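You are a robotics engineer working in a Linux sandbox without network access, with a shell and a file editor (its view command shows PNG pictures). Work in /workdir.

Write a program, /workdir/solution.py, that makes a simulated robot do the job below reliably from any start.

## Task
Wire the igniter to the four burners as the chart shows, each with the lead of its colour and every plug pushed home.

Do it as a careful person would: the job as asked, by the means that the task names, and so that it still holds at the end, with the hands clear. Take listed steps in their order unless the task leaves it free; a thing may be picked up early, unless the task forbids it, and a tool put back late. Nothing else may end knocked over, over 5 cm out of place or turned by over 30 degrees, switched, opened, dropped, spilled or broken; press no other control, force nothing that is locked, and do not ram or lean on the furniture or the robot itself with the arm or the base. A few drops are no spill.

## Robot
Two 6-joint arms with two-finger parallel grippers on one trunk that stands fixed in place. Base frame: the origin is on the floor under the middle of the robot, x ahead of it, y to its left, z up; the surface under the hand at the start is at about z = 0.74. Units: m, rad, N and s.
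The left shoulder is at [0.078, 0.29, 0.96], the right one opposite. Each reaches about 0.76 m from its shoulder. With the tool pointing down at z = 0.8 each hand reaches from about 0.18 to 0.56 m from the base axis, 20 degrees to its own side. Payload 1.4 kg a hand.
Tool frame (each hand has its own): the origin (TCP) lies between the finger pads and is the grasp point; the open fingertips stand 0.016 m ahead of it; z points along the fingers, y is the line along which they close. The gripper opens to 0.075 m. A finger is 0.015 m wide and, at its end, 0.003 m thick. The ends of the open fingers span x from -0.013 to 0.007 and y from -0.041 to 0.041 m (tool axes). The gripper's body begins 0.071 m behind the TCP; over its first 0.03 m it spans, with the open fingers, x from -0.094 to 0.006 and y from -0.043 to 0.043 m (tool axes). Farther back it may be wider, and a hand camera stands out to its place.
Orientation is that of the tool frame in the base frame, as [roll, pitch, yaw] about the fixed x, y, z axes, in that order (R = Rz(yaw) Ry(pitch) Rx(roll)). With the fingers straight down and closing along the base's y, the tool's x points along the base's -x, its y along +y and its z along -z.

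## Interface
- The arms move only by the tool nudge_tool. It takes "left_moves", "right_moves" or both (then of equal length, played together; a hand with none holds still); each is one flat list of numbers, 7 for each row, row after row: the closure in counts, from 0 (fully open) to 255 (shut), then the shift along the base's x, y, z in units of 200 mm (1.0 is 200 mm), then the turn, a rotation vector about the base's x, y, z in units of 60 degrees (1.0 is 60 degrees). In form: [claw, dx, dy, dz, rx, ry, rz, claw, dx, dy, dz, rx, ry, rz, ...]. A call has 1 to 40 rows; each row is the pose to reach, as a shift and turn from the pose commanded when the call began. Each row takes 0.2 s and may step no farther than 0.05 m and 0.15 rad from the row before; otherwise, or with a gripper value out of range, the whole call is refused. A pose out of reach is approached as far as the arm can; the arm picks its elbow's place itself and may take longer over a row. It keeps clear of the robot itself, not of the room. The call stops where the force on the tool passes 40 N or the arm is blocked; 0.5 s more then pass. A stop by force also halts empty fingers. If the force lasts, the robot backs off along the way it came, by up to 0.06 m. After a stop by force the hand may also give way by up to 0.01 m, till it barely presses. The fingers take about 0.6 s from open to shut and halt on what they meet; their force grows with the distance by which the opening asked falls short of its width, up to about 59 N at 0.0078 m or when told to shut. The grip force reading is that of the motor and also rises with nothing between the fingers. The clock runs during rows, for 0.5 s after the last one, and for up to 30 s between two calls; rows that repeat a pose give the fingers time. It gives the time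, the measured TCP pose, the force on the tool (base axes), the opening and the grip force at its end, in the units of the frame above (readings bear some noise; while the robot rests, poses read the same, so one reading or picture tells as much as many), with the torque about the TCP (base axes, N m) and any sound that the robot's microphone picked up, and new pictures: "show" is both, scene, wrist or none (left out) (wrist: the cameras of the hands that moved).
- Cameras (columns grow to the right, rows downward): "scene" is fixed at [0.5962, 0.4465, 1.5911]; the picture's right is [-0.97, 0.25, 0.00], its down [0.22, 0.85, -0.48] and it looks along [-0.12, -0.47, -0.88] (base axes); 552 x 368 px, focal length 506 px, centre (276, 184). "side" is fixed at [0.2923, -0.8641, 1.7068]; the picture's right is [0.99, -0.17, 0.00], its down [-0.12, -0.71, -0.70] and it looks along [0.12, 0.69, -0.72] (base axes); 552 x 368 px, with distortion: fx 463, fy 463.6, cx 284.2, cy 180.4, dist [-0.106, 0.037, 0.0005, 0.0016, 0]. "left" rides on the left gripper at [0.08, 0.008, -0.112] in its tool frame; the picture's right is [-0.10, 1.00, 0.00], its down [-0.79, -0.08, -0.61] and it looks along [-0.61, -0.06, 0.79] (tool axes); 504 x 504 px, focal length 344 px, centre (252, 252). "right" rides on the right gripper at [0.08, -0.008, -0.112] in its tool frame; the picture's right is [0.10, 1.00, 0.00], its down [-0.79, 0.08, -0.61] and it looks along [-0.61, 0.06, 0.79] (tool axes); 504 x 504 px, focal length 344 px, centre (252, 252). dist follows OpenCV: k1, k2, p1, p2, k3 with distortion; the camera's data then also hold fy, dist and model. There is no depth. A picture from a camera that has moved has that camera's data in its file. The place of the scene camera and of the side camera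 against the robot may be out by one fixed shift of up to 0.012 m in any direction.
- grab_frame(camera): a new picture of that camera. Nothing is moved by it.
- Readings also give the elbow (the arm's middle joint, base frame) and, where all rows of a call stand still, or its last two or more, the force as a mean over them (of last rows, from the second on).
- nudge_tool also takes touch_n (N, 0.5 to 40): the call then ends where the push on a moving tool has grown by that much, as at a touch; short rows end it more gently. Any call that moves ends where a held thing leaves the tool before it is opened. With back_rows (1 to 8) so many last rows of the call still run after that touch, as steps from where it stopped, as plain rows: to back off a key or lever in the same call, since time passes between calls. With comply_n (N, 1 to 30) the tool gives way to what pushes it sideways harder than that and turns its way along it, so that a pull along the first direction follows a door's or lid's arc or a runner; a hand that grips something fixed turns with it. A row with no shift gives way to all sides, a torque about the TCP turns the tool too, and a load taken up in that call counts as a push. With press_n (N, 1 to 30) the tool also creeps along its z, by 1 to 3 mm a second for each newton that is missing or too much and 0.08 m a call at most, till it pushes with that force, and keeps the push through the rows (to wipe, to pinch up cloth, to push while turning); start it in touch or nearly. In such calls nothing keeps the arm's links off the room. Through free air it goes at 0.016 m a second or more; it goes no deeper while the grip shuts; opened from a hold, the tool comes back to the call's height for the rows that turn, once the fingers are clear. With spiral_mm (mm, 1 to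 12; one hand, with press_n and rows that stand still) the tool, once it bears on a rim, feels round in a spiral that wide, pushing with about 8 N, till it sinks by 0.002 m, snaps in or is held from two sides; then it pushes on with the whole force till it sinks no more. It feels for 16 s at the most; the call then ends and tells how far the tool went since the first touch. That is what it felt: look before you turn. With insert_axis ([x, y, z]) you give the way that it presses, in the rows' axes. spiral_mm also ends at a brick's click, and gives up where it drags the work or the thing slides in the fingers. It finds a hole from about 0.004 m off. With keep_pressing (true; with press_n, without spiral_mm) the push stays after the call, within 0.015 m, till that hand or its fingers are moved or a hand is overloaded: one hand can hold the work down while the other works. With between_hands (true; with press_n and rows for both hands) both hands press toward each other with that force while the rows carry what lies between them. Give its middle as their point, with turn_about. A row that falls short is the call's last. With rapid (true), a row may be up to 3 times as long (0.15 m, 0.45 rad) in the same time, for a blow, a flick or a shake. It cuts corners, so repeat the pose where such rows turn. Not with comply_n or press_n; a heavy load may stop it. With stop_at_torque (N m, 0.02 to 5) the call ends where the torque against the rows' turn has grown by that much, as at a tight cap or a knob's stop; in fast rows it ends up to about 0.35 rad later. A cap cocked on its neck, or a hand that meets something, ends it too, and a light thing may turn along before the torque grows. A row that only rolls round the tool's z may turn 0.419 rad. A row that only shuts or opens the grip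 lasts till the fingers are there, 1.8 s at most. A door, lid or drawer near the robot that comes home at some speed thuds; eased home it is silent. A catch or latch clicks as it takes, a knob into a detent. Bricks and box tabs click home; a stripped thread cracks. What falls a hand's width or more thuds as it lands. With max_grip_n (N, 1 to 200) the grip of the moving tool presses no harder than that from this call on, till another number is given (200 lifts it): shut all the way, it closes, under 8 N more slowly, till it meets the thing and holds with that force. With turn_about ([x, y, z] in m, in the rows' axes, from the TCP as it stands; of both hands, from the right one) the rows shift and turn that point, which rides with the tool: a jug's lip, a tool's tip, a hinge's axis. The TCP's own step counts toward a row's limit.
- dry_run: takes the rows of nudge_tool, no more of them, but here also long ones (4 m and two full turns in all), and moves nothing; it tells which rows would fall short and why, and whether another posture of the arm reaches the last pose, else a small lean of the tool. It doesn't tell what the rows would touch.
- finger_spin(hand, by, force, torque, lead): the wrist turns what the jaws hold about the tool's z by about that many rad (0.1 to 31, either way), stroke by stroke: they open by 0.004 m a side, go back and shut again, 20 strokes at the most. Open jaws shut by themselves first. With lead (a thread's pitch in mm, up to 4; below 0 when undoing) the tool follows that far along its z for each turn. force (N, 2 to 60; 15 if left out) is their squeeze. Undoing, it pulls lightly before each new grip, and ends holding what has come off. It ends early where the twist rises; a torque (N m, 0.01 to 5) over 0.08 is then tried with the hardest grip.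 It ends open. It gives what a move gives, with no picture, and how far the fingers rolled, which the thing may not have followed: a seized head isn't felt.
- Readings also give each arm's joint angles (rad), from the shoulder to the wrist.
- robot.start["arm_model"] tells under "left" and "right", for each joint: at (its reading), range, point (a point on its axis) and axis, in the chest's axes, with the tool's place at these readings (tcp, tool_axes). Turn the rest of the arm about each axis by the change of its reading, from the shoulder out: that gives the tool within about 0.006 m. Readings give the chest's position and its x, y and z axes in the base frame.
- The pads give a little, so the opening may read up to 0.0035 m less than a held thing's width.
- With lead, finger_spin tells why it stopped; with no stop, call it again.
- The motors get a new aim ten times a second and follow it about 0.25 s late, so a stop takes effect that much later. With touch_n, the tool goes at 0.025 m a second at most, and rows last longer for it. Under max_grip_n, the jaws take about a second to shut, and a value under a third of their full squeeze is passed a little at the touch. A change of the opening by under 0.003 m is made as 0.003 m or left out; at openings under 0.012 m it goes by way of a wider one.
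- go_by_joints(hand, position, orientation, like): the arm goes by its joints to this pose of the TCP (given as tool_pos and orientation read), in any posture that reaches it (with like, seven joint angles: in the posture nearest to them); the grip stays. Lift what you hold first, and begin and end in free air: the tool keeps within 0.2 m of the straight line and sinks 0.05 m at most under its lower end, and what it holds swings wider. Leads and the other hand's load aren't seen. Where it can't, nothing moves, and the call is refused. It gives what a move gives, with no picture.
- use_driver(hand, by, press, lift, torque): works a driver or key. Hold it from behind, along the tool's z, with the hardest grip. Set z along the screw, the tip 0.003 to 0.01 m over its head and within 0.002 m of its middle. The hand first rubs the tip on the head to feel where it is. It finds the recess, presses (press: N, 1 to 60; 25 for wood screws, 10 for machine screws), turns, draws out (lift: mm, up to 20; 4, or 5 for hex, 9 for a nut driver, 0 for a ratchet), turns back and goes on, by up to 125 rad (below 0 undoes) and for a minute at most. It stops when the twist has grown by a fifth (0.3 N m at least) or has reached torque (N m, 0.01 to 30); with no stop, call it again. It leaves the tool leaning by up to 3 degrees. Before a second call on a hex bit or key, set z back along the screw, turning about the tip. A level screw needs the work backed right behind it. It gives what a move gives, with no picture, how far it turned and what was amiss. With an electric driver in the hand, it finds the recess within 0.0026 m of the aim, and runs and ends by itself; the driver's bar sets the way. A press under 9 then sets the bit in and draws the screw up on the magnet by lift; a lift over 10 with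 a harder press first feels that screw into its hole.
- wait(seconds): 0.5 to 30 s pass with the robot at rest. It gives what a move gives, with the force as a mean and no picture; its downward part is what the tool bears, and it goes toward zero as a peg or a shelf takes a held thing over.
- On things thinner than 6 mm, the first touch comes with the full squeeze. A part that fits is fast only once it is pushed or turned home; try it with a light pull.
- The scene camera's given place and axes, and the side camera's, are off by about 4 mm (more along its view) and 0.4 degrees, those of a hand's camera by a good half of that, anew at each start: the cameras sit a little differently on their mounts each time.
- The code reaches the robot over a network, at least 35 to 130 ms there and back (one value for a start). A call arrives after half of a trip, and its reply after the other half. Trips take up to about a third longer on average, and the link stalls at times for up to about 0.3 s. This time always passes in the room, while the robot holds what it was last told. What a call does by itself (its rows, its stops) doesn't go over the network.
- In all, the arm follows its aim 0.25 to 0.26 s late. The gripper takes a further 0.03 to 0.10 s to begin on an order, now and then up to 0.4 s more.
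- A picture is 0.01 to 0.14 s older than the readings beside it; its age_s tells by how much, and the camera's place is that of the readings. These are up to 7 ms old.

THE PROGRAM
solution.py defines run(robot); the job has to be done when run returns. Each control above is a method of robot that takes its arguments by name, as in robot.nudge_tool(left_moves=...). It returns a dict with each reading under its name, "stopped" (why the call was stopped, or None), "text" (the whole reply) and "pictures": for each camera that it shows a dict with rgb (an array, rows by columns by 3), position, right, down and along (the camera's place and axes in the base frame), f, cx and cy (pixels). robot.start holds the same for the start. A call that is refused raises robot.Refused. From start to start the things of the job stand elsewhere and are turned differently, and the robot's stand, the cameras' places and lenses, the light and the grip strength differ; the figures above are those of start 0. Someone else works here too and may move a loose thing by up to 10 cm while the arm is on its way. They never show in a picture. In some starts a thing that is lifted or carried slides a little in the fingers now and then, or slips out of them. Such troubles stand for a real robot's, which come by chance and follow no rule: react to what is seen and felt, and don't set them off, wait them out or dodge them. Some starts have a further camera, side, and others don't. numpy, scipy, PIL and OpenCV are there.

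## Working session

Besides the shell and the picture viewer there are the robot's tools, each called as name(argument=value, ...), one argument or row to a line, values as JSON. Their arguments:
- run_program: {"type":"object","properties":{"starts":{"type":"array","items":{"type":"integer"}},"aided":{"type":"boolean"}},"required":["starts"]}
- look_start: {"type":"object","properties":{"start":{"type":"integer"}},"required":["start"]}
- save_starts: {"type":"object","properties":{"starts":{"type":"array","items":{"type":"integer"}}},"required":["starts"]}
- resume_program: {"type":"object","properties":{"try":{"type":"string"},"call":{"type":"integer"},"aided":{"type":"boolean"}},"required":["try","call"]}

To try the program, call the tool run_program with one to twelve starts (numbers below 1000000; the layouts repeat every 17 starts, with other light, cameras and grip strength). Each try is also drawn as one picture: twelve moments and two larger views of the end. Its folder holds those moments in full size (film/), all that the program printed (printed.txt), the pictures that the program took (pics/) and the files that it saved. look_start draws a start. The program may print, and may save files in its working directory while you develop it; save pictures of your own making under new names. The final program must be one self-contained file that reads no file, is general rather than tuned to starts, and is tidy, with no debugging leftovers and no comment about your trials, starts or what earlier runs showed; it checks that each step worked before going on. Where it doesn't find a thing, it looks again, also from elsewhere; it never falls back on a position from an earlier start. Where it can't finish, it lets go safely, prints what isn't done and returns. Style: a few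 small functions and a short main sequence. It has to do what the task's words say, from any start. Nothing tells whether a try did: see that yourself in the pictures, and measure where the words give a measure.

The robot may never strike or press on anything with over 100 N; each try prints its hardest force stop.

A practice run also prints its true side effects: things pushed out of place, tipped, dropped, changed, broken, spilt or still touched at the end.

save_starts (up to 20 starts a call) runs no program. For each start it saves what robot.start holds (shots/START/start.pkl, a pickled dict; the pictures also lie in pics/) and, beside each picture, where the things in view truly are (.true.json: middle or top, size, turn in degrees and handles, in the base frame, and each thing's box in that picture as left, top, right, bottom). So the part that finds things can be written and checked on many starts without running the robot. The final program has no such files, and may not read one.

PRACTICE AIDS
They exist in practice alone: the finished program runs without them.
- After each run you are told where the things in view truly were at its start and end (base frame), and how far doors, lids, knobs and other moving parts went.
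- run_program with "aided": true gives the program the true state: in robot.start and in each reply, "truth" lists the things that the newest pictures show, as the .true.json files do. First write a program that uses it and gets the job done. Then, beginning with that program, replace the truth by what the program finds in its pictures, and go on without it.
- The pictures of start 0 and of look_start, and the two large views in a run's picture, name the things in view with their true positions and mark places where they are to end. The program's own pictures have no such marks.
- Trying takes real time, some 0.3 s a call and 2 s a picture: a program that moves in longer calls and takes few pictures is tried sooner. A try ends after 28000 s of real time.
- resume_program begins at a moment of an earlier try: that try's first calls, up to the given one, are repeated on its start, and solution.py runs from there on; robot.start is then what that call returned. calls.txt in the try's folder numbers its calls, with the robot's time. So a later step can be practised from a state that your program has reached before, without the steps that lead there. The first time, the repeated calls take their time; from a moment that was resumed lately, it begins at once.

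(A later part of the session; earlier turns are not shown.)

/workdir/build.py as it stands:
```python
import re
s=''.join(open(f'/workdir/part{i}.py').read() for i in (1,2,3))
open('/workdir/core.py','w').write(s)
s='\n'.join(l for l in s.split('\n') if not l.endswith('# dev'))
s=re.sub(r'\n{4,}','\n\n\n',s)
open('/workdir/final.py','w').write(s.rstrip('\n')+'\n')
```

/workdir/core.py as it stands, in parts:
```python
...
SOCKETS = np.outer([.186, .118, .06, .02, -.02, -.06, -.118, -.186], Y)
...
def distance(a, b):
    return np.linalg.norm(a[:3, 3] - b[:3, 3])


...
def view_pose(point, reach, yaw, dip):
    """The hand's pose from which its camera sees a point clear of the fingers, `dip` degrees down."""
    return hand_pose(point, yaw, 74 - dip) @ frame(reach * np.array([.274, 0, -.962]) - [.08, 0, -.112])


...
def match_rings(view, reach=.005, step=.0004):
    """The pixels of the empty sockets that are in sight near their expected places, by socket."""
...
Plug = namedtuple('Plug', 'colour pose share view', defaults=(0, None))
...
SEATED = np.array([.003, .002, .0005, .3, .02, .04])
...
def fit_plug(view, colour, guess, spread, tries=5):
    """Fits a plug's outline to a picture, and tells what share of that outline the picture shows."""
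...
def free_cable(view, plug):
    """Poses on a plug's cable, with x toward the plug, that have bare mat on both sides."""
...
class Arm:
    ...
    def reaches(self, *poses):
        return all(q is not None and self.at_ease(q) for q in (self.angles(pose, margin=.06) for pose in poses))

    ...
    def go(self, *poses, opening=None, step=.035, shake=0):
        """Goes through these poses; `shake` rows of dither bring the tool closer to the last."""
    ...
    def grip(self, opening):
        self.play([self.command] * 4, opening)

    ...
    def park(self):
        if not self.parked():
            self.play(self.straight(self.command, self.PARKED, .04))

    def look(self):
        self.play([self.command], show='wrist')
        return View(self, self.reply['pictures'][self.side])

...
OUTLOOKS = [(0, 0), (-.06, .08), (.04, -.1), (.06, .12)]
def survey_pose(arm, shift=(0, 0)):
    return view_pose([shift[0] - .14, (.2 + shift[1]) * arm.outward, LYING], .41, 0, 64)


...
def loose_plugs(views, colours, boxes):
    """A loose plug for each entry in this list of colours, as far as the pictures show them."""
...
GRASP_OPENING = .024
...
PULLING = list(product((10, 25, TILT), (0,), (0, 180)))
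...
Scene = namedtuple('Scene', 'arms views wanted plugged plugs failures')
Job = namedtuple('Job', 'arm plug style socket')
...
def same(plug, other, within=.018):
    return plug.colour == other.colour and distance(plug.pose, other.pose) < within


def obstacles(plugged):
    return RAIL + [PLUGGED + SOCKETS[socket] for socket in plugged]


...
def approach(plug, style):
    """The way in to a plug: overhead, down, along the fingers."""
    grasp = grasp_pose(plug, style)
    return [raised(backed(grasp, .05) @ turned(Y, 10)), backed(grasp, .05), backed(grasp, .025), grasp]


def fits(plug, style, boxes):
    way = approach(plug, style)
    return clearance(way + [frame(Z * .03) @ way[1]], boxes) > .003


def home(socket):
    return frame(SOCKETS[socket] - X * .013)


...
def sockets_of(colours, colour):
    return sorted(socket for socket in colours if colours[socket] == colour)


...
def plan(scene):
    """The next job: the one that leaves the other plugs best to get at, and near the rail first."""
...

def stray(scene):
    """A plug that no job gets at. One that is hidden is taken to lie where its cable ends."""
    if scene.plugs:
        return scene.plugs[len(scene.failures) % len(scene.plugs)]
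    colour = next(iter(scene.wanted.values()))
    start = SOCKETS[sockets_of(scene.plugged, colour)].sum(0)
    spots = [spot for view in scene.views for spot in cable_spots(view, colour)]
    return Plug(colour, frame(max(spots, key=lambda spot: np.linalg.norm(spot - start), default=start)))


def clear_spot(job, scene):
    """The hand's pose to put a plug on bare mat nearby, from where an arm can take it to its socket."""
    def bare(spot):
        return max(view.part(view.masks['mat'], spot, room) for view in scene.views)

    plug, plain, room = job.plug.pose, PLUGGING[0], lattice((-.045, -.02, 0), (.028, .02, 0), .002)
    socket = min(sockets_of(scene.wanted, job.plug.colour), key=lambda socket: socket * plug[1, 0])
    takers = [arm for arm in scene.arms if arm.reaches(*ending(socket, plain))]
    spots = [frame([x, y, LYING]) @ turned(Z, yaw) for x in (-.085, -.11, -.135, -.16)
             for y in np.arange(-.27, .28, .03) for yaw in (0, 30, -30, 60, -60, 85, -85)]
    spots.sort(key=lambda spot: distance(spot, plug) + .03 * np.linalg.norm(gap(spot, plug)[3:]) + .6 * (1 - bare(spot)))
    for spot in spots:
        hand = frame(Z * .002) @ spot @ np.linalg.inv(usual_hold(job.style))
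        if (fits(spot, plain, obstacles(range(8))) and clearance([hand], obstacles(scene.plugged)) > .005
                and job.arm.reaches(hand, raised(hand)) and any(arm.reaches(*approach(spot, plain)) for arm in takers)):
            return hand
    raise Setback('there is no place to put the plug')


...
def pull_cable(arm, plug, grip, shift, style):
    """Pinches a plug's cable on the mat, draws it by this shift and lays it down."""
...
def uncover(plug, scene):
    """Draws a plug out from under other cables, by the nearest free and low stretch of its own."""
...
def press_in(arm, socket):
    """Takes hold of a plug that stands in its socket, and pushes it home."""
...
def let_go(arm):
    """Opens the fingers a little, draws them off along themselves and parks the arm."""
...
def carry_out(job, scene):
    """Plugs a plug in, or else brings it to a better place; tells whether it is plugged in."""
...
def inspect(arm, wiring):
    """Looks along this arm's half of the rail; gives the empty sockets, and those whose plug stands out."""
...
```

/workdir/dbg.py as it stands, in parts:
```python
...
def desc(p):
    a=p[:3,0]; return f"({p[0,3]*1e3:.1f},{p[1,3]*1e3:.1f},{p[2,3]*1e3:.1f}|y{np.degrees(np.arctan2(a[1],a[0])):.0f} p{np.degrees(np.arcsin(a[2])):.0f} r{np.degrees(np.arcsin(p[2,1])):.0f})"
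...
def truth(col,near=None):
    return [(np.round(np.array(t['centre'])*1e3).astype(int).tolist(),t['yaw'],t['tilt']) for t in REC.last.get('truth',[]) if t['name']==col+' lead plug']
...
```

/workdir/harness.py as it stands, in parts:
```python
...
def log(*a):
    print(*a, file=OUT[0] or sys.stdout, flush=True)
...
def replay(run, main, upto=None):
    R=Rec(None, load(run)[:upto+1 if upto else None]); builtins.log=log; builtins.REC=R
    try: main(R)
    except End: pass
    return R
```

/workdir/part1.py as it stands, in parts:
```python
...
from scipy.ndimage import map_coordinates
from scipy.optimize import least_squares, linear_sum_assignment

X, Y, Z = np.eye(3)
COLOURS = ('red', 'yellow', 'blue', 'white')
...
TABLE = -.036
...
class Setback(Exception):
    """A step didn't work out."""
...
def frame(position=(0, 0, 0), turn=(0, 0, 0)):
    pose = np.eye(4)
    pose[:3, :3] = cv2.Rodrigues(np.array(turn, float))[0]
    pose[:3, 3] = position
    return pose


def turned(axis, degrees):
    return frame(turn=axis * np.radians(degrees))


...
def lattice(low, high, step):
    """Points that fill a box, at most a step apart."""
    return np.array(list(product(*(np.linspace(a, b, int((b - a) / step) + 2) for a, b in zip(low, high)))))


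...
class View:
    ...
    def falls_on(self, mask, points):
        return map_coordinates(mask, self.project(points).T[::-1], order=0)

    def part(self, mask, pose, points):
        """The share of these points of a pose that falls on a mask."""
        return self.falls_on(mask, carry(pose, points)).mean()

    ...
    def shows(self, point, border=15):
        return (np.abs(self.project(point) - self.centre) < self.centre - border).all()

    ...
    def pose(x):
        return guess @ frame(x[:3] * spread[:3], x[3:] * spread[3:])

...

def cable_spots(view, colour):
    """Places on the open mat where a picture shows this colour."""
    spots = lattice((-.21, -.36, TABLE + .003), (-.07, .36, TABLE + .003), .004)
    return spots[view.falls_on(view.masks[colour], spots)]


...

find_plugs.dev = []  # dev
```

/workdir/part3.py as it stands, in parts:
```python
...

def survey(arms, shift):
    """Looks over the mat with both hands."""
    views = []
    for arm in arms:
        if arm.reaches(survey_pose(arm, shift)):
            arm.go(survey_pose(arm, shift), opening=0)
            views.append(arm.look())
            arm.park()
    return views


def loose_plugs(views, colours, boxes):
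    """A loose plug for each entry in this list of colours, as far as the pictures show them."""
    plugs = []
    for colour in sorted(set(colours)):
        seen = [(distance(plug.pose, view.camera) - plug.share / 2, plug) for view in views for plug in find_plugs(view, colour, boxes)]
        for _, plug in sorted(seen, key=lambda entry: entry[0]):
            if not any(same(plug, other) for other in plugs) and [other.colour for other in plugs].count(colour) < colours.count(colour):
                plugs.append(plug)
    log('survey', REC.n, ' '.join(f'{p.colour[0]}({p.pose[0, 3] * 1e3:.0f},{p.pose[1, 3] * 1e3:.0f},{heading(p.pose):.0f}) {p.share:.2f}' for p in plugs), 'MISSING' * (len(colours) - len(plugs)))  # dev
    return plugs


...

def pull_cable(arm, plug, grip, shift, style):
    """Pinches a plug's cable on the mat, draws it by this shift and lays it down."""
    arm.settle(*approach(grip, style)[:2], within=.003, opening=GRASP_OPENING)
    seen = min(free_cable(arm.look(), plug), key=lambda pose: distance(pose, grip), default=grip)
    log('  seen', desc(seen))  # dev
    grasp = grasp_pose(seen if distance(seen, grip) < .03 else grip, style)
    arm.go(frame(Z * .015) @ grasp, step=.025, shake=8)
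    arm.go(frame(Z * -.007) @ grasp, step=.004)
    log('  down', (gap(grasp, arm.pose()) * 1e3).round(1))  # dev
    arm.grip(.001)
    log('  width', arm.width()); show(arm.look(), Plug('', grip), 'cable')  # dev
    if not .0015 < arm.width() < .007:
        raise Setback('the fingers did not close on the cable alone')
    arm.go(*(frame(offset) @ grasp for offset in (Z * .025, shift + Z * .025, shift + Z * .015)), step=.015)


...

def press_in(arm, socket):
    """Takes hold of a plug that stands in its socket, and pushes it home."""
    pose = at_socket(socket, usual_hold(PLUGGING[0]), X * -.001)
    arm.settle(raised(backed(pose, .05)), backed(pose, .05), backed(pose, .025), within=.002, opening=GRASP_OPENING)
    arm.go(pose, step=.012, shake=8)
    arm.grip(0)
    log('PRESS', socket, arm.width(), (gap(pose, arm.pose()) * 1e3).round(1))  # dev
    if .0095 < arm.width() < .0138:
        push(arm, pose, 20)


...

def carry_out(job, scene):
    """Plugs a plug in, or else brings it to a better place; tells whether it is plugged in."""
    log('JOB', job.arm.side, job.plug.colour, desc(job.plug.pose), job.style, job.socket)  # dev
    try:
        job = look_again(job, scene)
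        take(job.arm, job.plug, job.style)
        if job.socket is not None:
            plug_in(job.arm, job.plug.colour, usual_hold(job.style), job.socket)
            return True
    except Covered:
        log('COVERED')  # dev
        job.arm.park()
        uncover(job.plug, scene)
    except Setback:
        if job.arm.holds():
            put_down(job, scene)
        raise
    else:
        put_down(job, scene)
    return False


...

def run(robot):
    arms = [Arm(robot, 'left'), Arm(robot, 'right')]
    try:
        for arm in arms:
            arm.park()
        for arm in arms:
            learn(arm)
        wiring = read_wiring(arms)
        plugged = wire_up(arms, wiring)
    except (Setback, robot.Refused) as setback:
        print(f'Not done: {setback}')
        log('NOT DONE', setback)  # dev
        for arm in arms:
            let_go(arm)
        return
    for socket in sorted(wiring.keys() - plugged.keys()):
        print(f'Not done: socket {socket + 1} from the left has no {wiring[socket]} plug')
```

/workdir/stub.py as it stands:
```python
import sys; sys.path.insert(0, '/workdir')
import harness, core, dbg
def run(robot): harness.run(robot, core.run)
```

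```bash
cd /workdir && python - <<'E'
import re
p1=open('part1.py').read()
a=p1.index('def cable_spots'); b=p1.index('find_plugs.dev = []')
p1=p1[:a]+'''def cable_spots(views, colour):
    """Places on the open mat where one of the pictures shows this colour."""
    spots = lattice((-.21, -.36, TABLE + .003), (-.035, .36, TABLE + .003), .004)
    return spots[np.any([view.falls_on(view.masks[colour], spots) for view in views], axis=0)]


def cable_end(views, colour, start):
    """Follows a cable from near a point to where it ends or leaves the open mat."""
    spots = cable_spots(views, colour)
    if not len(spots):
        raise Setback(f'the {colour} lead is nowhere to be seen')
    gaps = np.linalg.norm(spots[:, None] - spots, axis=2)
    lengths = dijkstra(gaps * (gaps < .018), indices=np.linalg.norm(spots - start, axis=1).argmin())
    return spots[np.nan_to_num(lengths, posinf=0).argmax()]


def cable_grips(views, plug):
    """Poses on a plug's cable, with x toward the plug, where the pictures agree that it lies on the mat."""
    spots, core = cable_spots(views, plug.colour), lattice((-.02, -.002, 0), (.02, .002, 0), .004)
    raised = np.any([view.falls_on(cv2.erode(np.uint8(view.masks['mat']), None, iterations=2), spots) for view in views], axis=0)
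    for spot in spots[~raised & (np.linalg.norm(spots - plug.pose[:3, 3], axis=1) > .035)]:
        ahead = np.degrees(np.arctan2(*(plug.pose[:3, 3] - spot)[1::-1]))
        yield max((frame(spot) @ turned(Z, ahead + turn) for turn in range(-78, 79, 6)),
                  key=lambda pose: sum(view.part(view.masks[plug.colour], pose, core) for view in views))


def leeway(views, colour, grip):
    """How far the pictures show a stretch of cable uncovered, with bare mat on both sides; 1 at best."""
    core = lattice((-.012, -.001, 0), (.012, .001, 0), .002)
    return np.mean([view.part(view.masks[colour], grip, core)
                    * np.prod([view.part(view.masks['mat'], grip, core * [1.1, 4, 0] + Y * side) for side in (-.0115, .0115)])
                    for view in views if view.shows(grip[:3, 3])] or 0)


'''+p1[b:]
p1=p1.replace("from scipy.optimize import least_squares, linear_sum_assignment\n","from scipy.optimize import least_squares, linear_sum_assignment\nfrom scipy.sparse.csgraph import dijkstra\n")
open('part1.py','w').write(p1)
p3=open('part3.py').read()
def sub(a,b):
    global p3
    assert p3.count(a)==1,a
    p3=p3.replace(a,b)
a=p3.index('def survey(arms'); b=p3.index('def loose_plugs')
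print(p3[a:b]); print(p3[p3.index('def pull_cable'):p3.index('def press_in')]); print(p3[p3.index('def carry_out'):p3.index('def run(')])
E
```

```text
def survey(arms, shift):
    """Looks over the mat with both hands."""
    views = []
    for arm in arms:
        if arm.reaches(survey_pose(arm, shift)):
            arm.go(survey_pose(arm, shift), opening=0)
            views.append(arm.look())
            arm.park()
    return views



def pull_cable(arm, plug, grip, shift, style):
    """Pinches a plug's cable on the mat, draws it by this shift and lays it down."""
    arm.settle(*approach(grip, style)[:2], within=.003, opening=GRASP_OPENING)
    seen = min(free_cable(arm.look(), plug), key=lambda pose: distance(pose, grip), default=grip)
    log('  seen', desc(seen))  # dev
    grasp = grasp_pose(seen if distance(seen, grip) < .03 else grip, style)
    arm.go(frame(Z * .015) @ grasp, step=.025, shake=8)
    arm.go(frame(Z * -.007) @ grasp, step=.004)
    log('  down', (gap(grasp, arm.pose()) * 1e3).round(1))  # dev
    arm.grip(.001)
    log('  width', arm.width()); show(arm.look(), Plug('', grip), 'cable')  # dev
    if not .0015 < arm.width() < .007:
        raise Setback('the fingers did not close on the cable alone')
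    arm.go(*(frame(offset) @ grasp for offset in (Z * .025, shift + Z * .025, shift + Z * .015)), step=.015)


def uncover(plug, scene):
    """Draws a plug out from under other cables, by the nearest free and low stretch of its own."""
    grips = [grip for view in scene.views for grip in free_cable(view, plug)]
    grips.sort(key=lambda grip: distance(grip, plug.pose) + 2 * max(grip[0, 3] + .11, 0))
    for grip, style, arm in product(grips, PULLING, scene.arms):
        end = grip @ frame(-X * np.clip(distance(grip, plug.pose) + .01, .055, .18))
        end[0, 3] = np.clip(end[0, 3], -.21, -.08)
        if all(fits(pose, style, obstacles(scene.plugged)) and arm.reaches(*approach(pose, style)) for pose in (grip, end)):
            log('  PULL', arm.side, desc(grip), desc(end), style)  # dev
            return pull_cable(arm, plug, grip, end[:3, 3] - grip[:3, 3], style)
    raise Setback('no part of its cable is free')



def carry_out(job, scene):
    """Plugs a plug in, or else brings it to a better place; tells whether it is plugged in."""
    log('JOB', job.arm.side, job.plug.colour, desc(job.plug.pose), job.style, job.socket)  # dev
    try:
        job = look_again(job, scene)
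        take(job.arm, job.plug, job.style)
        if job.socket is not None:
            plug_in(job.arm, job.plug.colour, usual_hold(job.style), job.socket)
            return True
    except Covered:
        log('COVERED')  # dev
        job.arm.park()
        uncover(job.plug, scene)
    except Setback:
        if job.arm.holds():
            put_down(job, scene)
        raise
    else:
        put_down(job, scene)
    return False


def inspect(arm, wiring):
    """Looks along this arm's half of the rail; gives the empty sockets, and those whose plug stands out."""
    poses = (view_pose([-.013, .09 * arm.outward, 0], .25, 0, dip) for dip in (52, 45, 38))
    arm.go(next(filter(arm.reaches, poses), survey_pose(arm)), opening=0)
    view = arm.look()
    arm.park()
    plugs = {socket: fit_plug(view, colour, home(socket), SEATED, tries=2) for socket, colour in wiring.items() if view.shows(SOCKETS[socket])}
    depths = {socket: plug.pose[0, 3] for socket, plug in plugs.items() if plug.share > .45}
    log('INSPECT', arm.side, list(match_rings(view)), ' '.join(f'{k}:{p.pose[0, 3] * 1e3 + 13:.1f}/{p.share:.2f}' for k, p in plugs.items()))  # dev
    usual = np.percentile(list(depths.values()) or 0, 70)
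    return set(match_rings(view)), [socket for socket in depths if depths[socket] < usual - .001 and SOCKETS[socket, 1] * arm.outward > 0]


def seat_all(arms, wiring):
    """Pushes home again any plug that has slid back; gives the sockets that still have their plug."""
    empty = set()
    for arm in arms:
        for _ in range(3):
            lost, proud = inspect(arm, wiring)
            empty |= lost
            if not proud:
                break
            for socket in proud:
                with suppress(Setback):
                    press_in(arm, socket)
                let_go(arm)
    if empty: log('REVOKED', empty)  # dev
    return {socket: colour for socket, colour in wiring.items() if socket not in empty}


def take_stock(arms, wiring, plugged, failures, outlook):
    """Looks how the plugs lie now, and strikes off any socket that has lost its plug."""
    views = survey(arms, OUTLOOKS[outlook % len(OUTLOOKS)])
    for socket in {socket for view in views for socket in match_rings(view)} & plugged.keys():
        log('REVOKED', socket)  # dev
        del plugged[socket]
    wanted = {socket: colour for socket, colour in wiring.items() if socket not in plugged}
    return Scene(arms, views, wanted, plugged, loose_plugs(views, list(wanted.values()), obstacles(plugged)), failures)


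def wire_up(arms, wiring):
    """Plugs in one plug after another, each after a fresh look. Gives the sockets that are done."""
    plugged, failures, stalled = {}, [], 0
    while stalled < 12 and len(failures) < 20:
        job, stalled = None, stalled + 1
        try:
            if plugged == wiring:
                plugged = seat_all(arms, wiring)
                if plugged == wiring:
                    break
            scene = take_stock(arms, wiring, plugged, failures, max(stalled - 2, 0))
            job = plan(scene)
            if job and carry_out(job, scene):
                plugged[job.socket], stalled = job.plug.colour, 0
            elif not job and stalled > 2:
                uncover(stray(scene), scene)
        except Setback as setback:
            print(f'Trying again: {setback}')
            log('SETBACK', setback)  # dev
            failures += [job] if job else []
        for arm in arms:
            let_go(arm)
    return plugged
```

```bash
cd /workdir && python - <<'E'
p3=open('part3.py').read()
def sub(a,b):
    global p3
    assert p3.count(a)==1,a
    p3=p3.replace(a,b)
def between(a,b,new):
    global p3
    i=p3.index(a); j=p3.index(b,i); p3=p3[:i]+new+p3[j:]
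between('def survey(arms','def loose_plugs','''def survey(arms, shifts):
    """Looks over the mat with both hands, from each of these outlooks."""
    views = []
    for arm in arms:
        for pose in filter(arm.reaches, (survey_pose(arm, shift) for shift in shifts)):
            arm.go(pose, opening=0)
            views.append(arm.look())
        arm.park()
    return views


''')
between('def stray(','def clear_spot','''def stray(scene):
    """A plug that no job gets at. One that is hidden is taken to lie where its cable ends."""
    if scene.plugs:
        return scene.plugs[len(scene.failures) % len(scene.plugs)]
    colour = list(scene.wanted.values())[len(scene.failures) % len(scene.wanted)]
    start = SOCKETS[sockets_of(scene.plugged, colour)].sum(0) + [-.035, 0, TABLE]
    return Plug(colour, frame(cable_end(scene.views, colour, start)))


''')
sub('''    seen = min(free_cable(arm.look(), plug), key=lambda pose: distance(pose, grip), default=grip)''','''    seen = min(cable_grips([arm.look()], plug), key=lambda pose: distance(pose, grip), default=grip)''')
sub('distance(seen, grip) < .03 else','distance(seen, grip) < .015 else')
between('def uncover(','def press_in','''def uncover(plug, scene):
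    """Draws a plug out from under other cables, by a near and free stretch of its own."""
    def trouble(grip):
        failed = sum(same(plug._replace(pose=grip), job.plug, .025) for job in scene.failures)
        return distance(grip, plug.pose) - .2 * leeway(scene.views, plug.colour, grip) + .05 * failed

    log('UNCOVER', REC.n, plug.colour, desc(plug.pose), truth(plug.colour))  # dev
    for grip, style, arm in product(sorted(cable_grips(scene.views, plug), key=trouble), PULLING, scene.arms):
        end = grip @ frame(-X * np.clip(distance(grip, plug.pose) + .01, .055, .18))
        end[0, 3] = np.clip(end[0, 3], -.21, -.08)
        if all(fits(pose, style, obstacles(scene.plugged)) and arm.reaches(*approach(pose, style)) for pose in (grip, end)):
            log('  PULL', arm.side, desc(grip), desc(end), style, round(leeway(scene.views, plug.colour, grip), 2))  # dev
            try:
                return pull_cable(arm, plug, grip, end[:3, 3] - grip[:3, 3], style)
            except Setback:
                scene.failures.append(Job(arm, plug._replace(pose=grip), style, None))
                raise
    raise Setback('no part of its cable is free')


''')
sub('''        job.arm.park()
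        uncover(job.plug, scene)
''','''        job.arm.park()
        uncover(job.plug, scene._replace(views=survey(scene.arms, OUTLOOKS)))
''')
between('def inspect(','def run(','''def inspect(arm, wiring):
    """Looks along this arm's half of the rail; gives the empty sockets, and how deep each plug in sight sits."""
    poses = (view_pose([-.013, .09 * arm.outward, 0], .25, 0, dip) for dip in (52, 45, 38))
    arm.go(next(filter(arm.reaches, poses), survey_pose(arm)), opening=0)
    view = arm.look()
    arm.park()
    plugs = {socket: fit_plug(view, colour, home(socket), SEATED, tries=2) for socket, colour in wiring.items() if view.shows(SOCKETS[socket])}
    log('INSPECT', arm.side, list(match_rings(view)), ' '.join(f'{k}:{p.pose[0, 3] * 1e3 + 13:.1f}/{p.share:.2f}' for k, p in plugs.items()))  # dev
    return set(match_rings(view)), {socket: plug.pose[0, 3] for socket, plug in plugs.items() if plug.share > .45}


def seat_all(arms, wiring, plugged):
    """Pushes home again any plug that has slid back; gives the filled sockets, as far as it has seen."""
    filled, empty = set(plugged), set()
    for arm in arms:
        for _ in range(3):
            rings, depths = inspect(arm, wiring)
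            filled, empty = filled | depths.keys(), empty | rings
            usual = np.percentile(list(depths.values()) or 0, 70)
            proud = [socket for socket in depths.keys() - empty if depths[socket] < usual - .001 and SOCKETS[socket, 1] * arm.outward > 0]
            if not proud:
                break
            for socket in proud:
                with suppress(Setback):
                    press_in(arm, socket)
                let_go(arm)
    if filled - empty != set(plugged): log('REVISED', list(plugged), filled - empty)  # dev
    return {socket: wiring[socket] for socket in filled - empty}


def take_stock(arms, wiring, plugged, failures, outlooks):
    """Looks how the plugs lie now, and strikes off any socket that has lost its plug."""
    views = survey(arms, outlooks)
    for socket in {socket for view in views for socket in match_rings(view)} & plugged.keys():
        log('REVOKED', socket)  # dev
        del plugged[socket]
    wanted = {socket: colour for socket, colour in wiring.items() if socket not in plugged}
    return Scene(arms, views, wanted, plugged, loose_plugs(views, list(wanted.values()), obstacles(plugged)), failures)


def wire_up(arms, wiring):
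    """Plugs in one plug after another, each after a fresh look, and a closer one when stalled. Gives the sockets that are done."""
    plugged, failures, stalled = {}, [], 0
    while stalled < 18 and len(failures) < 30:
        job, stalled = None, stalled + 1
        try:
            if plugged == wiring or stalled > 1:
                plugged = seat_all(arms, wiring, plugged)
                if plugged == wiring:
                    break
            scene = take_stock(arms, wiring, plugged, failures, OUTLOOKS if stalled > 1 else OUTLOOKS[:1])
            job = plan(scene)
            if job and carry_out(job, scene):
                plugged[job.socket], stalled = job.plug.colour, 0
            elif not job and stalled > 1:
                uncover(stray(scene), scene)
        except Setback as setback:
            print(f'Trying again: {setback}')
            log('SETBACK', setback)  # dev
            failures += [job] if job else []
        for arm in arms:
            let_go(arm)
    return plugged


''')
open('part3.py','w').write(p3)
E
python build.py && python -c "import core"
cat > stub3.py <<'E'
import sys; sys.path.insert(0, '/workdir')
import harness, core, dbg, numpy as np
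from core import *
def run(robot):
    rng=np.random.default_rng(int(robot.start['pictures']['left']['rgb'].sum()))
    pi=core.plug_in; st={'n':0,'done':0}; when=int(rng.integers(2,7)); kind=int(rng.integers(0,5))
    def fake(arm,colour,usual,socket):
        st['n']+=1; st[colour]=st.get(colour,0)+1
        if st['done'] or st['n']<when or st[colour]<2 and kind!=4: return pi(arm,colour,usual,socket)
        st['done']=1
        if kind==4:
            pi(arm,colour,usual,socket); print('SABOTAGE unrecorded',colour,socket); log('SABOTAGE unrecorded'); arm.grip(GRASP_OPENING); raise Setback('fake')
        s=np.sign(SOCKETS[socket,1])
        p=[[.0,s*.152,-.012],[-.002,s*.152,-.012],[-.03,s*.09,-.01],[-.03,s*.0,-.012]][kind]
        print('SABOTAGE',kind,colour,socket,st['n']); log('SABOTAGE',kind,colour,socket,st['n'])
        h=frame(p)@np.linalg.inv(usual)
        if kind<2: h=frame([-.016,s*.152,-.016])@np.linalg.inv(usual)
        arm.go(raised(frame(-X*.03)@h)); arm.go(frame(-X*.03)@h,h,step=.015); arm.grip(GRASP_OPENING); raise Setback('fake')
    core.plug_in=fake
    harness.run(robot, core.run)
E
cp stub.py solution.py; cp core.py old/core_038.py
```

```text
(no output)
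```

run_program(
  starts=[236,220],
  aided=true,
)

```text
start 236: the program ran to its end; ended at 755 s after 283 calls; force stops 0; side effects: none; picture: runs/038_start236/film.png
truly, at the start (base frame, m): red ignition lead middle [0.492, -0.216, 0.744]; red lead plug middle [0.504, -0.021, 0.746], turned -3.0 degrees; red lead plug middle [0.519, -0.41, 0.746], turned -169.0 degrees; yellow ignition lead middle [0.335, -0.069, 0.743]; yellow lead plug middle [0.363, 0.125, 0.746], turned -3.0 degrees; yellow lead plug middle [0.323, -0.265, 0.746], turned 174.0 degrees; blue ignition lead middle [0.372, -0.162, 0.743]; blue lead plug middle [0.331, 0.031, 0.747], turned 19.0 degrees; blue lead plug middle [0.418, -0.354, 0.746], turned -167.0 degrees; white ignition lead middle [0.491, -0.061, 0.743]; white lead plug middle [0.496, 0.136, 0.746], turned 0.0 degrees; white lead plug middle [0.508, -0.257, 0.746], turned -177.0 degrees
truly, at the end (base frame, m): red ignition lead middle [0.424, -0.048, 0.761]; red lead plug middle [0.517, 0.018, 0.776], turned -123.0 degrees; red lead plug middle [0.517, -0.04, 0.776], turned -90.0 degrees; yellow ignition lead middle [0.422, -0.184, 0.766]; yellow lead plug middle [0.517, -0.08, 0.776], turned -90.0 degrees; yellow lead plug middle [0.516, -0.286, 0.776], turned -89.0 degrees; blue ignition lead middle [0.422, -0.02, 0.765]; blue lead plug middle [0.517, 0.086, 0.776], turned -89.0 degrees; blue lead plug middle [0.517, -0.12, 0.776], turned -90.0 degrees; white ignition lead middle [0.419, -0.166, 0.758]; white lead plug middle [0.517, -0.16, 0.776], turned -90.0 degrees; white lead plug middle [0.517, -0.218, 0.776], turned -90.0 degrees

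start 220: the program ran to its end; ended at 716 s after 266 calls; force stops 0; side effects: none; picture: runs/038_start220/film.png
truly, at the start (base frame, m): red ignition lead middle [0.418, 0.004, 0.744]; red lead plug middle [0.411, 0.201, 0.747], turned 6.0 degrees; red lead plug middle [0.434, -0.192, 0.746], turned -179.0 degrees; yellow ignition lead middle [0.438, 0.112, 0.744]; yellow lead plug middle [0.419, 0.306, 0.746], turned 10.0 degrees; yellow lead plug middle [0.494, -0.074, 0.746], turned -160.0 degrees; blue ignition lead middle [0.386, 0.038, 0.743]; blue lead plug middle [0.395, 0.235, 0.746], turned 0.0 degrees; blue lead plug middle [0.393, -0.159, 0.746], turned 180.0 degrees; white ignition lead middle [0.453, -0.072, 0.743]; white lead plug middle [0.488, 0.115, 0.746], turned -19.0 degrees; white lead plug middle [0.479, -0.263, 0.746], turned -174.0 degrees
truly, at the end (base frame, m): red ignition lead middle [0.422, 0.058, 0.757]; red lead plug middle [0.517, 0.118, 0.776], turned -90.0 degrees; red lead plug middle [0.517, 0.06, 0.776], turned -89.0 degrees; yellow ignition lead middle [0.428, -0.067, 0.77]; yellow lead plug middle [0.516, -0.186, 0.777], turned -91.0 degrees; yellow lead plug middle [0.517, 0.02, 0.776], turned -89.0 degrees; blue ignition lead middle [0.423, 0.082, 0.759]; blue lead plug middle [0.516, 0.186, 0.776], turned -90.0 degrees; blue lead plug middle [0.517, -0.02, 0.776], turned -90.0 degrees; white ignition lead middle [0.431, -0.056, 0.757]; white lead plug middle [0.517, -0.06, 0.776], turned -90.0 degrees; white lead plug middle [0.517, -0.118, 0.776], turned -90.0 degrees
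```

```bash
cd /workdir && cat solution.py && ls runs | tail -4 && diff core.py old/core_038.py && echo same && grep -hE "SETBACK|UNCOVER|PULL|REVISED|REVOKED|INSPECT|PRESS|COVERED|END" runs/038_*/log.txt | cut -c1-200; grep -A14 "JOB right yellow" runs/038_start220/log.txt | grep -E "push|heard|light" ; cat runs/037_start236/calls.txt | sed -n '250,262p' | tr '\n' ';'
```

```text
import sys; sys.path.insert(0, '/workdir')
import harness, core, dbg
def run(robot): harness.run(robot, core.run)
037_start235
037_start236
038_start220
038_start236
same
INSPECT left [] 2:-0.4/0.68 1:-0.1/0.84 3:-0.1/0.98 4:-0.1/0.99 0:-0.4/0.83 5:0.1/0.96
INSPECT right [] 2:-0.0/0.91 3:0.1/1.00 7:0.0/0.80 4:0.3/0.85 5:0.3/0.82 6:-0.2/0.51
END calls 266 t 715.7 real 787 cpu 101
INSPECT left [] 2:-0.5/0.68 1:-0.2/0.81 3:-0.6/0.94 4:-0.6/1.00 0:0.2/0.84 5:-0.4/0.99
INSPECT right [] 2:0.4/0.95 3:0.2/0.97 7:-0.6/0.79 4:0.2/0.83 5:0.5/0.80 6:-1.4/0.60
PRESS 6 0.0119 [-0.4  0.2  1.4  3.2  1.   0.9]
INSPECT right [] 2:0.1/0.98 3:-0.1/0.93 7:-0.8/0.81 4:-0.0/0.80 5:0.2/0.84 6:0.3/0.54
END calls 283 t 755.0 real 803 cpu 77
  light -3.3 (-16.3,-1.0,0.5|y-0 p0 r-0) [-4.5, -0.2, -0.5]
  [170] t=468.5 heard: snap
  push 20 2.0 snap
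250 638.9 s nudge_tool;251 647.4 s nudge_tool;252 650.0 s nudge_tool;253 650.9 s nudge_tool;254 654.3 s nudge_tool;255 656.1 s nudge_tool;256 657.8 s nudge_tool;257 659.9 s nudge_tool;258 662.2 s nudge_tool;259 666.5 s nudge_tool;260 668.9 s nudge_tool;261 669.8 s nudge_tool;262 672.3 s nudge_tool;
```

```bash
cd /workdir && cat > stub4.py <<'E'
import sys; sys.path.insert(0, '/workdir')
import harness, core, dbg, numpy as np
SRC='038_start236'
class Got(BaseException): pass
def main(R):
    import builtins
    wu=core.wire_up
    def grab(arms,wiring): raise Got(arms,wiring)
    core.wire_up=grab
    try: harness.replay(SRC,core.run)
    except Got as g: arms,wiring=g.args
    builtins.REC=R; log('RESUMED')
    for a in arms: a.robot=R; a.reply=R.start; a.opening=0
    sa=core.seat_all; ts=core.take_stock; first=[1]
    def stock(arms,wiring,plugged,*k):
        if first: first.pop(); plugged.update(sa(arms,wiring,{}))
        return ts(arms,wiring,plugged,*k)
    core.take_stock=stock
    print(wu(arms,wiring))
def run(robot): harness.run(robot, main)
E
cp stub4.py solution.py
```

```text
(no output)
```

resume_program(
  try="037_start236",
  call=244,
  aided=true,
)

```text
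start 236: the program ran to its end; ended at 945 s after 127 calls; force stops 0; side effects: none; picture: runs/039_start236/film.png
truly, at the start (base frame, m): red ignition lead middle [0.492, -0.216, 0.744]; red lead plug middle [0.504, -0.021, 0.746], turned -3.0 degrees; red lead plug middle [0.519, -0.41, 0.746], turned -169.0 degrees; yellow ignition lead middle [0.335, -0.069, 0.743]; yellow lead plug middle [0.363, 0.125, 0.746], turned -3.0 degrees; yellow lead plug middle [0.323, -0.265, 0.746], turned 174.0 degrees; blue ignition lead middle [0.372, -0.162, 0.743]; blue lead plug middle [0.331, 0.031, 0.747], turned 19.0 degrees; blue lead plug middle [0.418, -0.354, 0.746], turned -167.0 degrees; white ignition lead middle [0.491, -0.061, 0.743]; white lead plug middle [0.496, 0.136, 0.746], turned 0.0 degrees; white lead plug middle [0.508, -0.257, 0.746], turned -177.0 degrees
truly, at the end (base frame, m): red ignition lead middle [0.423, -0.046, 0.761]; red lead plug middle [0.517, 0.018, 0.776], turned -127.0 degrees; red lead plug middle [0.517, -0.04, 0.776], turned -90.0 degrees; yellow ignition lead middle [0.443, -0.168, 0.774]; yellow lead plug middle [0.516, -0.286, 0.777], turned -90.0 degrees; yellow lead plug middle [0.517, -0.08, 0.776], turned -90.0 degrees; blue ignition lead middle [0.427, -0.035, 0.766]; blue lead plug middle [0.516, 0.085, 0.777], turned -87.0 degrees; blue lead plug middle [0.517, -0.12, 0.776], turned -90.0 degrees; white ignition lead middle [0.42, -0.163, 0.757]; white lead plug middle [0.517, -0.16, 0.776], turned -90.0 degrees; white lead plug middle [0.516, -0.218, 0.776], turned -90.0 degrees
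{0: 'blue', 1: 'red', 2: 'red', 3: 'yellow', 4: 'blue', 5: 'white', 6: 'white', 7: 'yellow'}
```

```bash
cd /workdir && sed -n '/RESUMED/,$p' runs/039_start236/log.txt | grep -vE "calibrate|resync|lack|aimed" | cut -c1-200; cat stub3.py | head -5
```

```text
RESUMED
INSPECT left [] 2:-0.8/0.68 1:-0.8/0.87 3:-1.1/0.96 4:-0.9/1.00 0:-0.7/0.85 5:-1.1/0.99
INSPECT right [7] 2:-0.2/0.91 3:-0.5/0.96 7:0.0/0.00 4:-0.2/0.81 5:-0.4/0.80 6:-0.2/0.56
REVISED [] {0, 1, 2, 3, 4, 5, 6}
survey 12  MISSING
  options 
INSPECT left [] 2:-0.8/0.63 1:-0.7/0.81 3:-1.1/0.99 4:-0.9/1.01 0:-0.7/0.82 5:-1.0/0.99
INSPECT right [7] 2:-0.3/0.93 3:-0.5/0.96 7:0.0/0.00 4:-0.3/0.83 5:-0.4/0.84 6:-0.1/0.56
survey 34  MISSING
  options 
UNCOVER 34 yellow (-35.0,189.0,-33.0|y0 p0 r0) [([556, 52, 754], -106.0, 90), ([517, -80, 776], -90.0, 91)]
  PULL left (-66.8,173.0,-33.0|y27 p0 r0) (-116.0,148.4,-33.0|y27 p0 r0) (25, 0, 0) 0.36
  seen (-66.8,173.0,-33.0|y21 p0 r0)
  down [  6.9  -4.6   4.9 -20.7 -26.7  -1.4]
  width 0.0021
INSPECT left [] 2:-0.7/0.65 1:-0.8/0.79 3:-1.0/0.92 4:-0.8/1.00 0:-1.7/0.83 5:-1.0/0.97
INSPECT right [7] 2:-0.1/0.92 3:-0.4/0.99 7:0.0/0.00 4:-0.0/0.83 5:-0.2/0.84 6:0.1/0.56
survey 66 y(-22,151,-15) 0.77 
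  options y-7:0.31 y-None:0.32
UNCOVER 66 yellow (-22.5,151.1,-26.1|y-15 p2 r-22) [([508, 51, 750], -107.0, 93), ([517, -80, 776], -90.0, 91)]
  PULL left (-58.9,161.1,-33.0|y-15 p0 r0) (-111.9,175.6,-33.0|y-15 p0 r0) (41, 0, 0) 0.65
  seen (-58.9,161.1,-33.0|y-21 p0 r0)
  down [  4.2  -2.7   1.3 -13.9 -14.3  -3.2]
  width 0.0021
INSPECT left [] 2:-0.8/0.63 1:-0.7/0.81 3:-1.0/0.94 4:-0.9/0.98 0:-0.7/0.87 5:-1.1/0.96
INSPECT right [7] 2:0.3/0.93 3:0.1/0.92 7:0.0/0.00 4:0.4/0.82 5:0.2/0.82 6:0.6/0.58
survey 98 y(-48,169,-19) 1.10 
  options y-7:1.60 y-None:3.10
JOB right yellow (-48.0,169.0,-31.5|y-19 p-5 r-22) (41, 25, 0) 7
  above (-47.5,164.2,-29.4|y-26 p3 r-21) 0.98 0.0
  style (35, 18, 0) 7 3666
  near (-47.2,163.9,-27.4|y-25 p0 r-23) 0.79
  off [ 0.1  0.9  1.5 -4.6 -4.8  0.7]
  width 0.0119
  hold 108 (-1.0,0.1,-1.8|y-0 p-0 r-1) 0.71 w 0.0115 [([476, -312, 815], -91.0, 91), ([517, -80, 776], -90.0, 91)]
  hold 111 (-1.8,0.1,-1.6|y-0 p1 r-1) 0.61 w 0.0115 [([494, -286, 776], -90.0, 91), ([517, -80, 776], -90.0, 91)]
  light -3.8 (-16.8,0.7,1.2|y0 p0 r-0) [-4.8, -0.1, 0.9]
  [116] t=915.7 heard: snap
  push 20 1.8 snap
  push -6 1.7 snap
  push 14 1.9 snap
INSPECT left [] 2:-0.6/0.62 1:-0.7/0.86 3:-1.0/0.98 4:-0.9/0.98 0:-0.6/0.72 5:-1.0/0.97
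INSPECT right [] 2:0.3/1.00 3:0.1/0.98 7:1.1/0.70 4:0.3/0.84 5:0.1/0.82 6:0.5/0.52
END calls 127 t 945.3 real 302 cpu 51
import sys; sys.path.insert(0, '/workdir')
import harness, core, dbg, numpy as np
from core import *
def run(robot):
    rng=np.random.default_rng(int(robot.start['pictures']['left']['rgb'].sum()))
```

```bash
cd /workdir && cp stub3.py solution.py && cp core.py old/core_040.py
```

```text
(no output)
```

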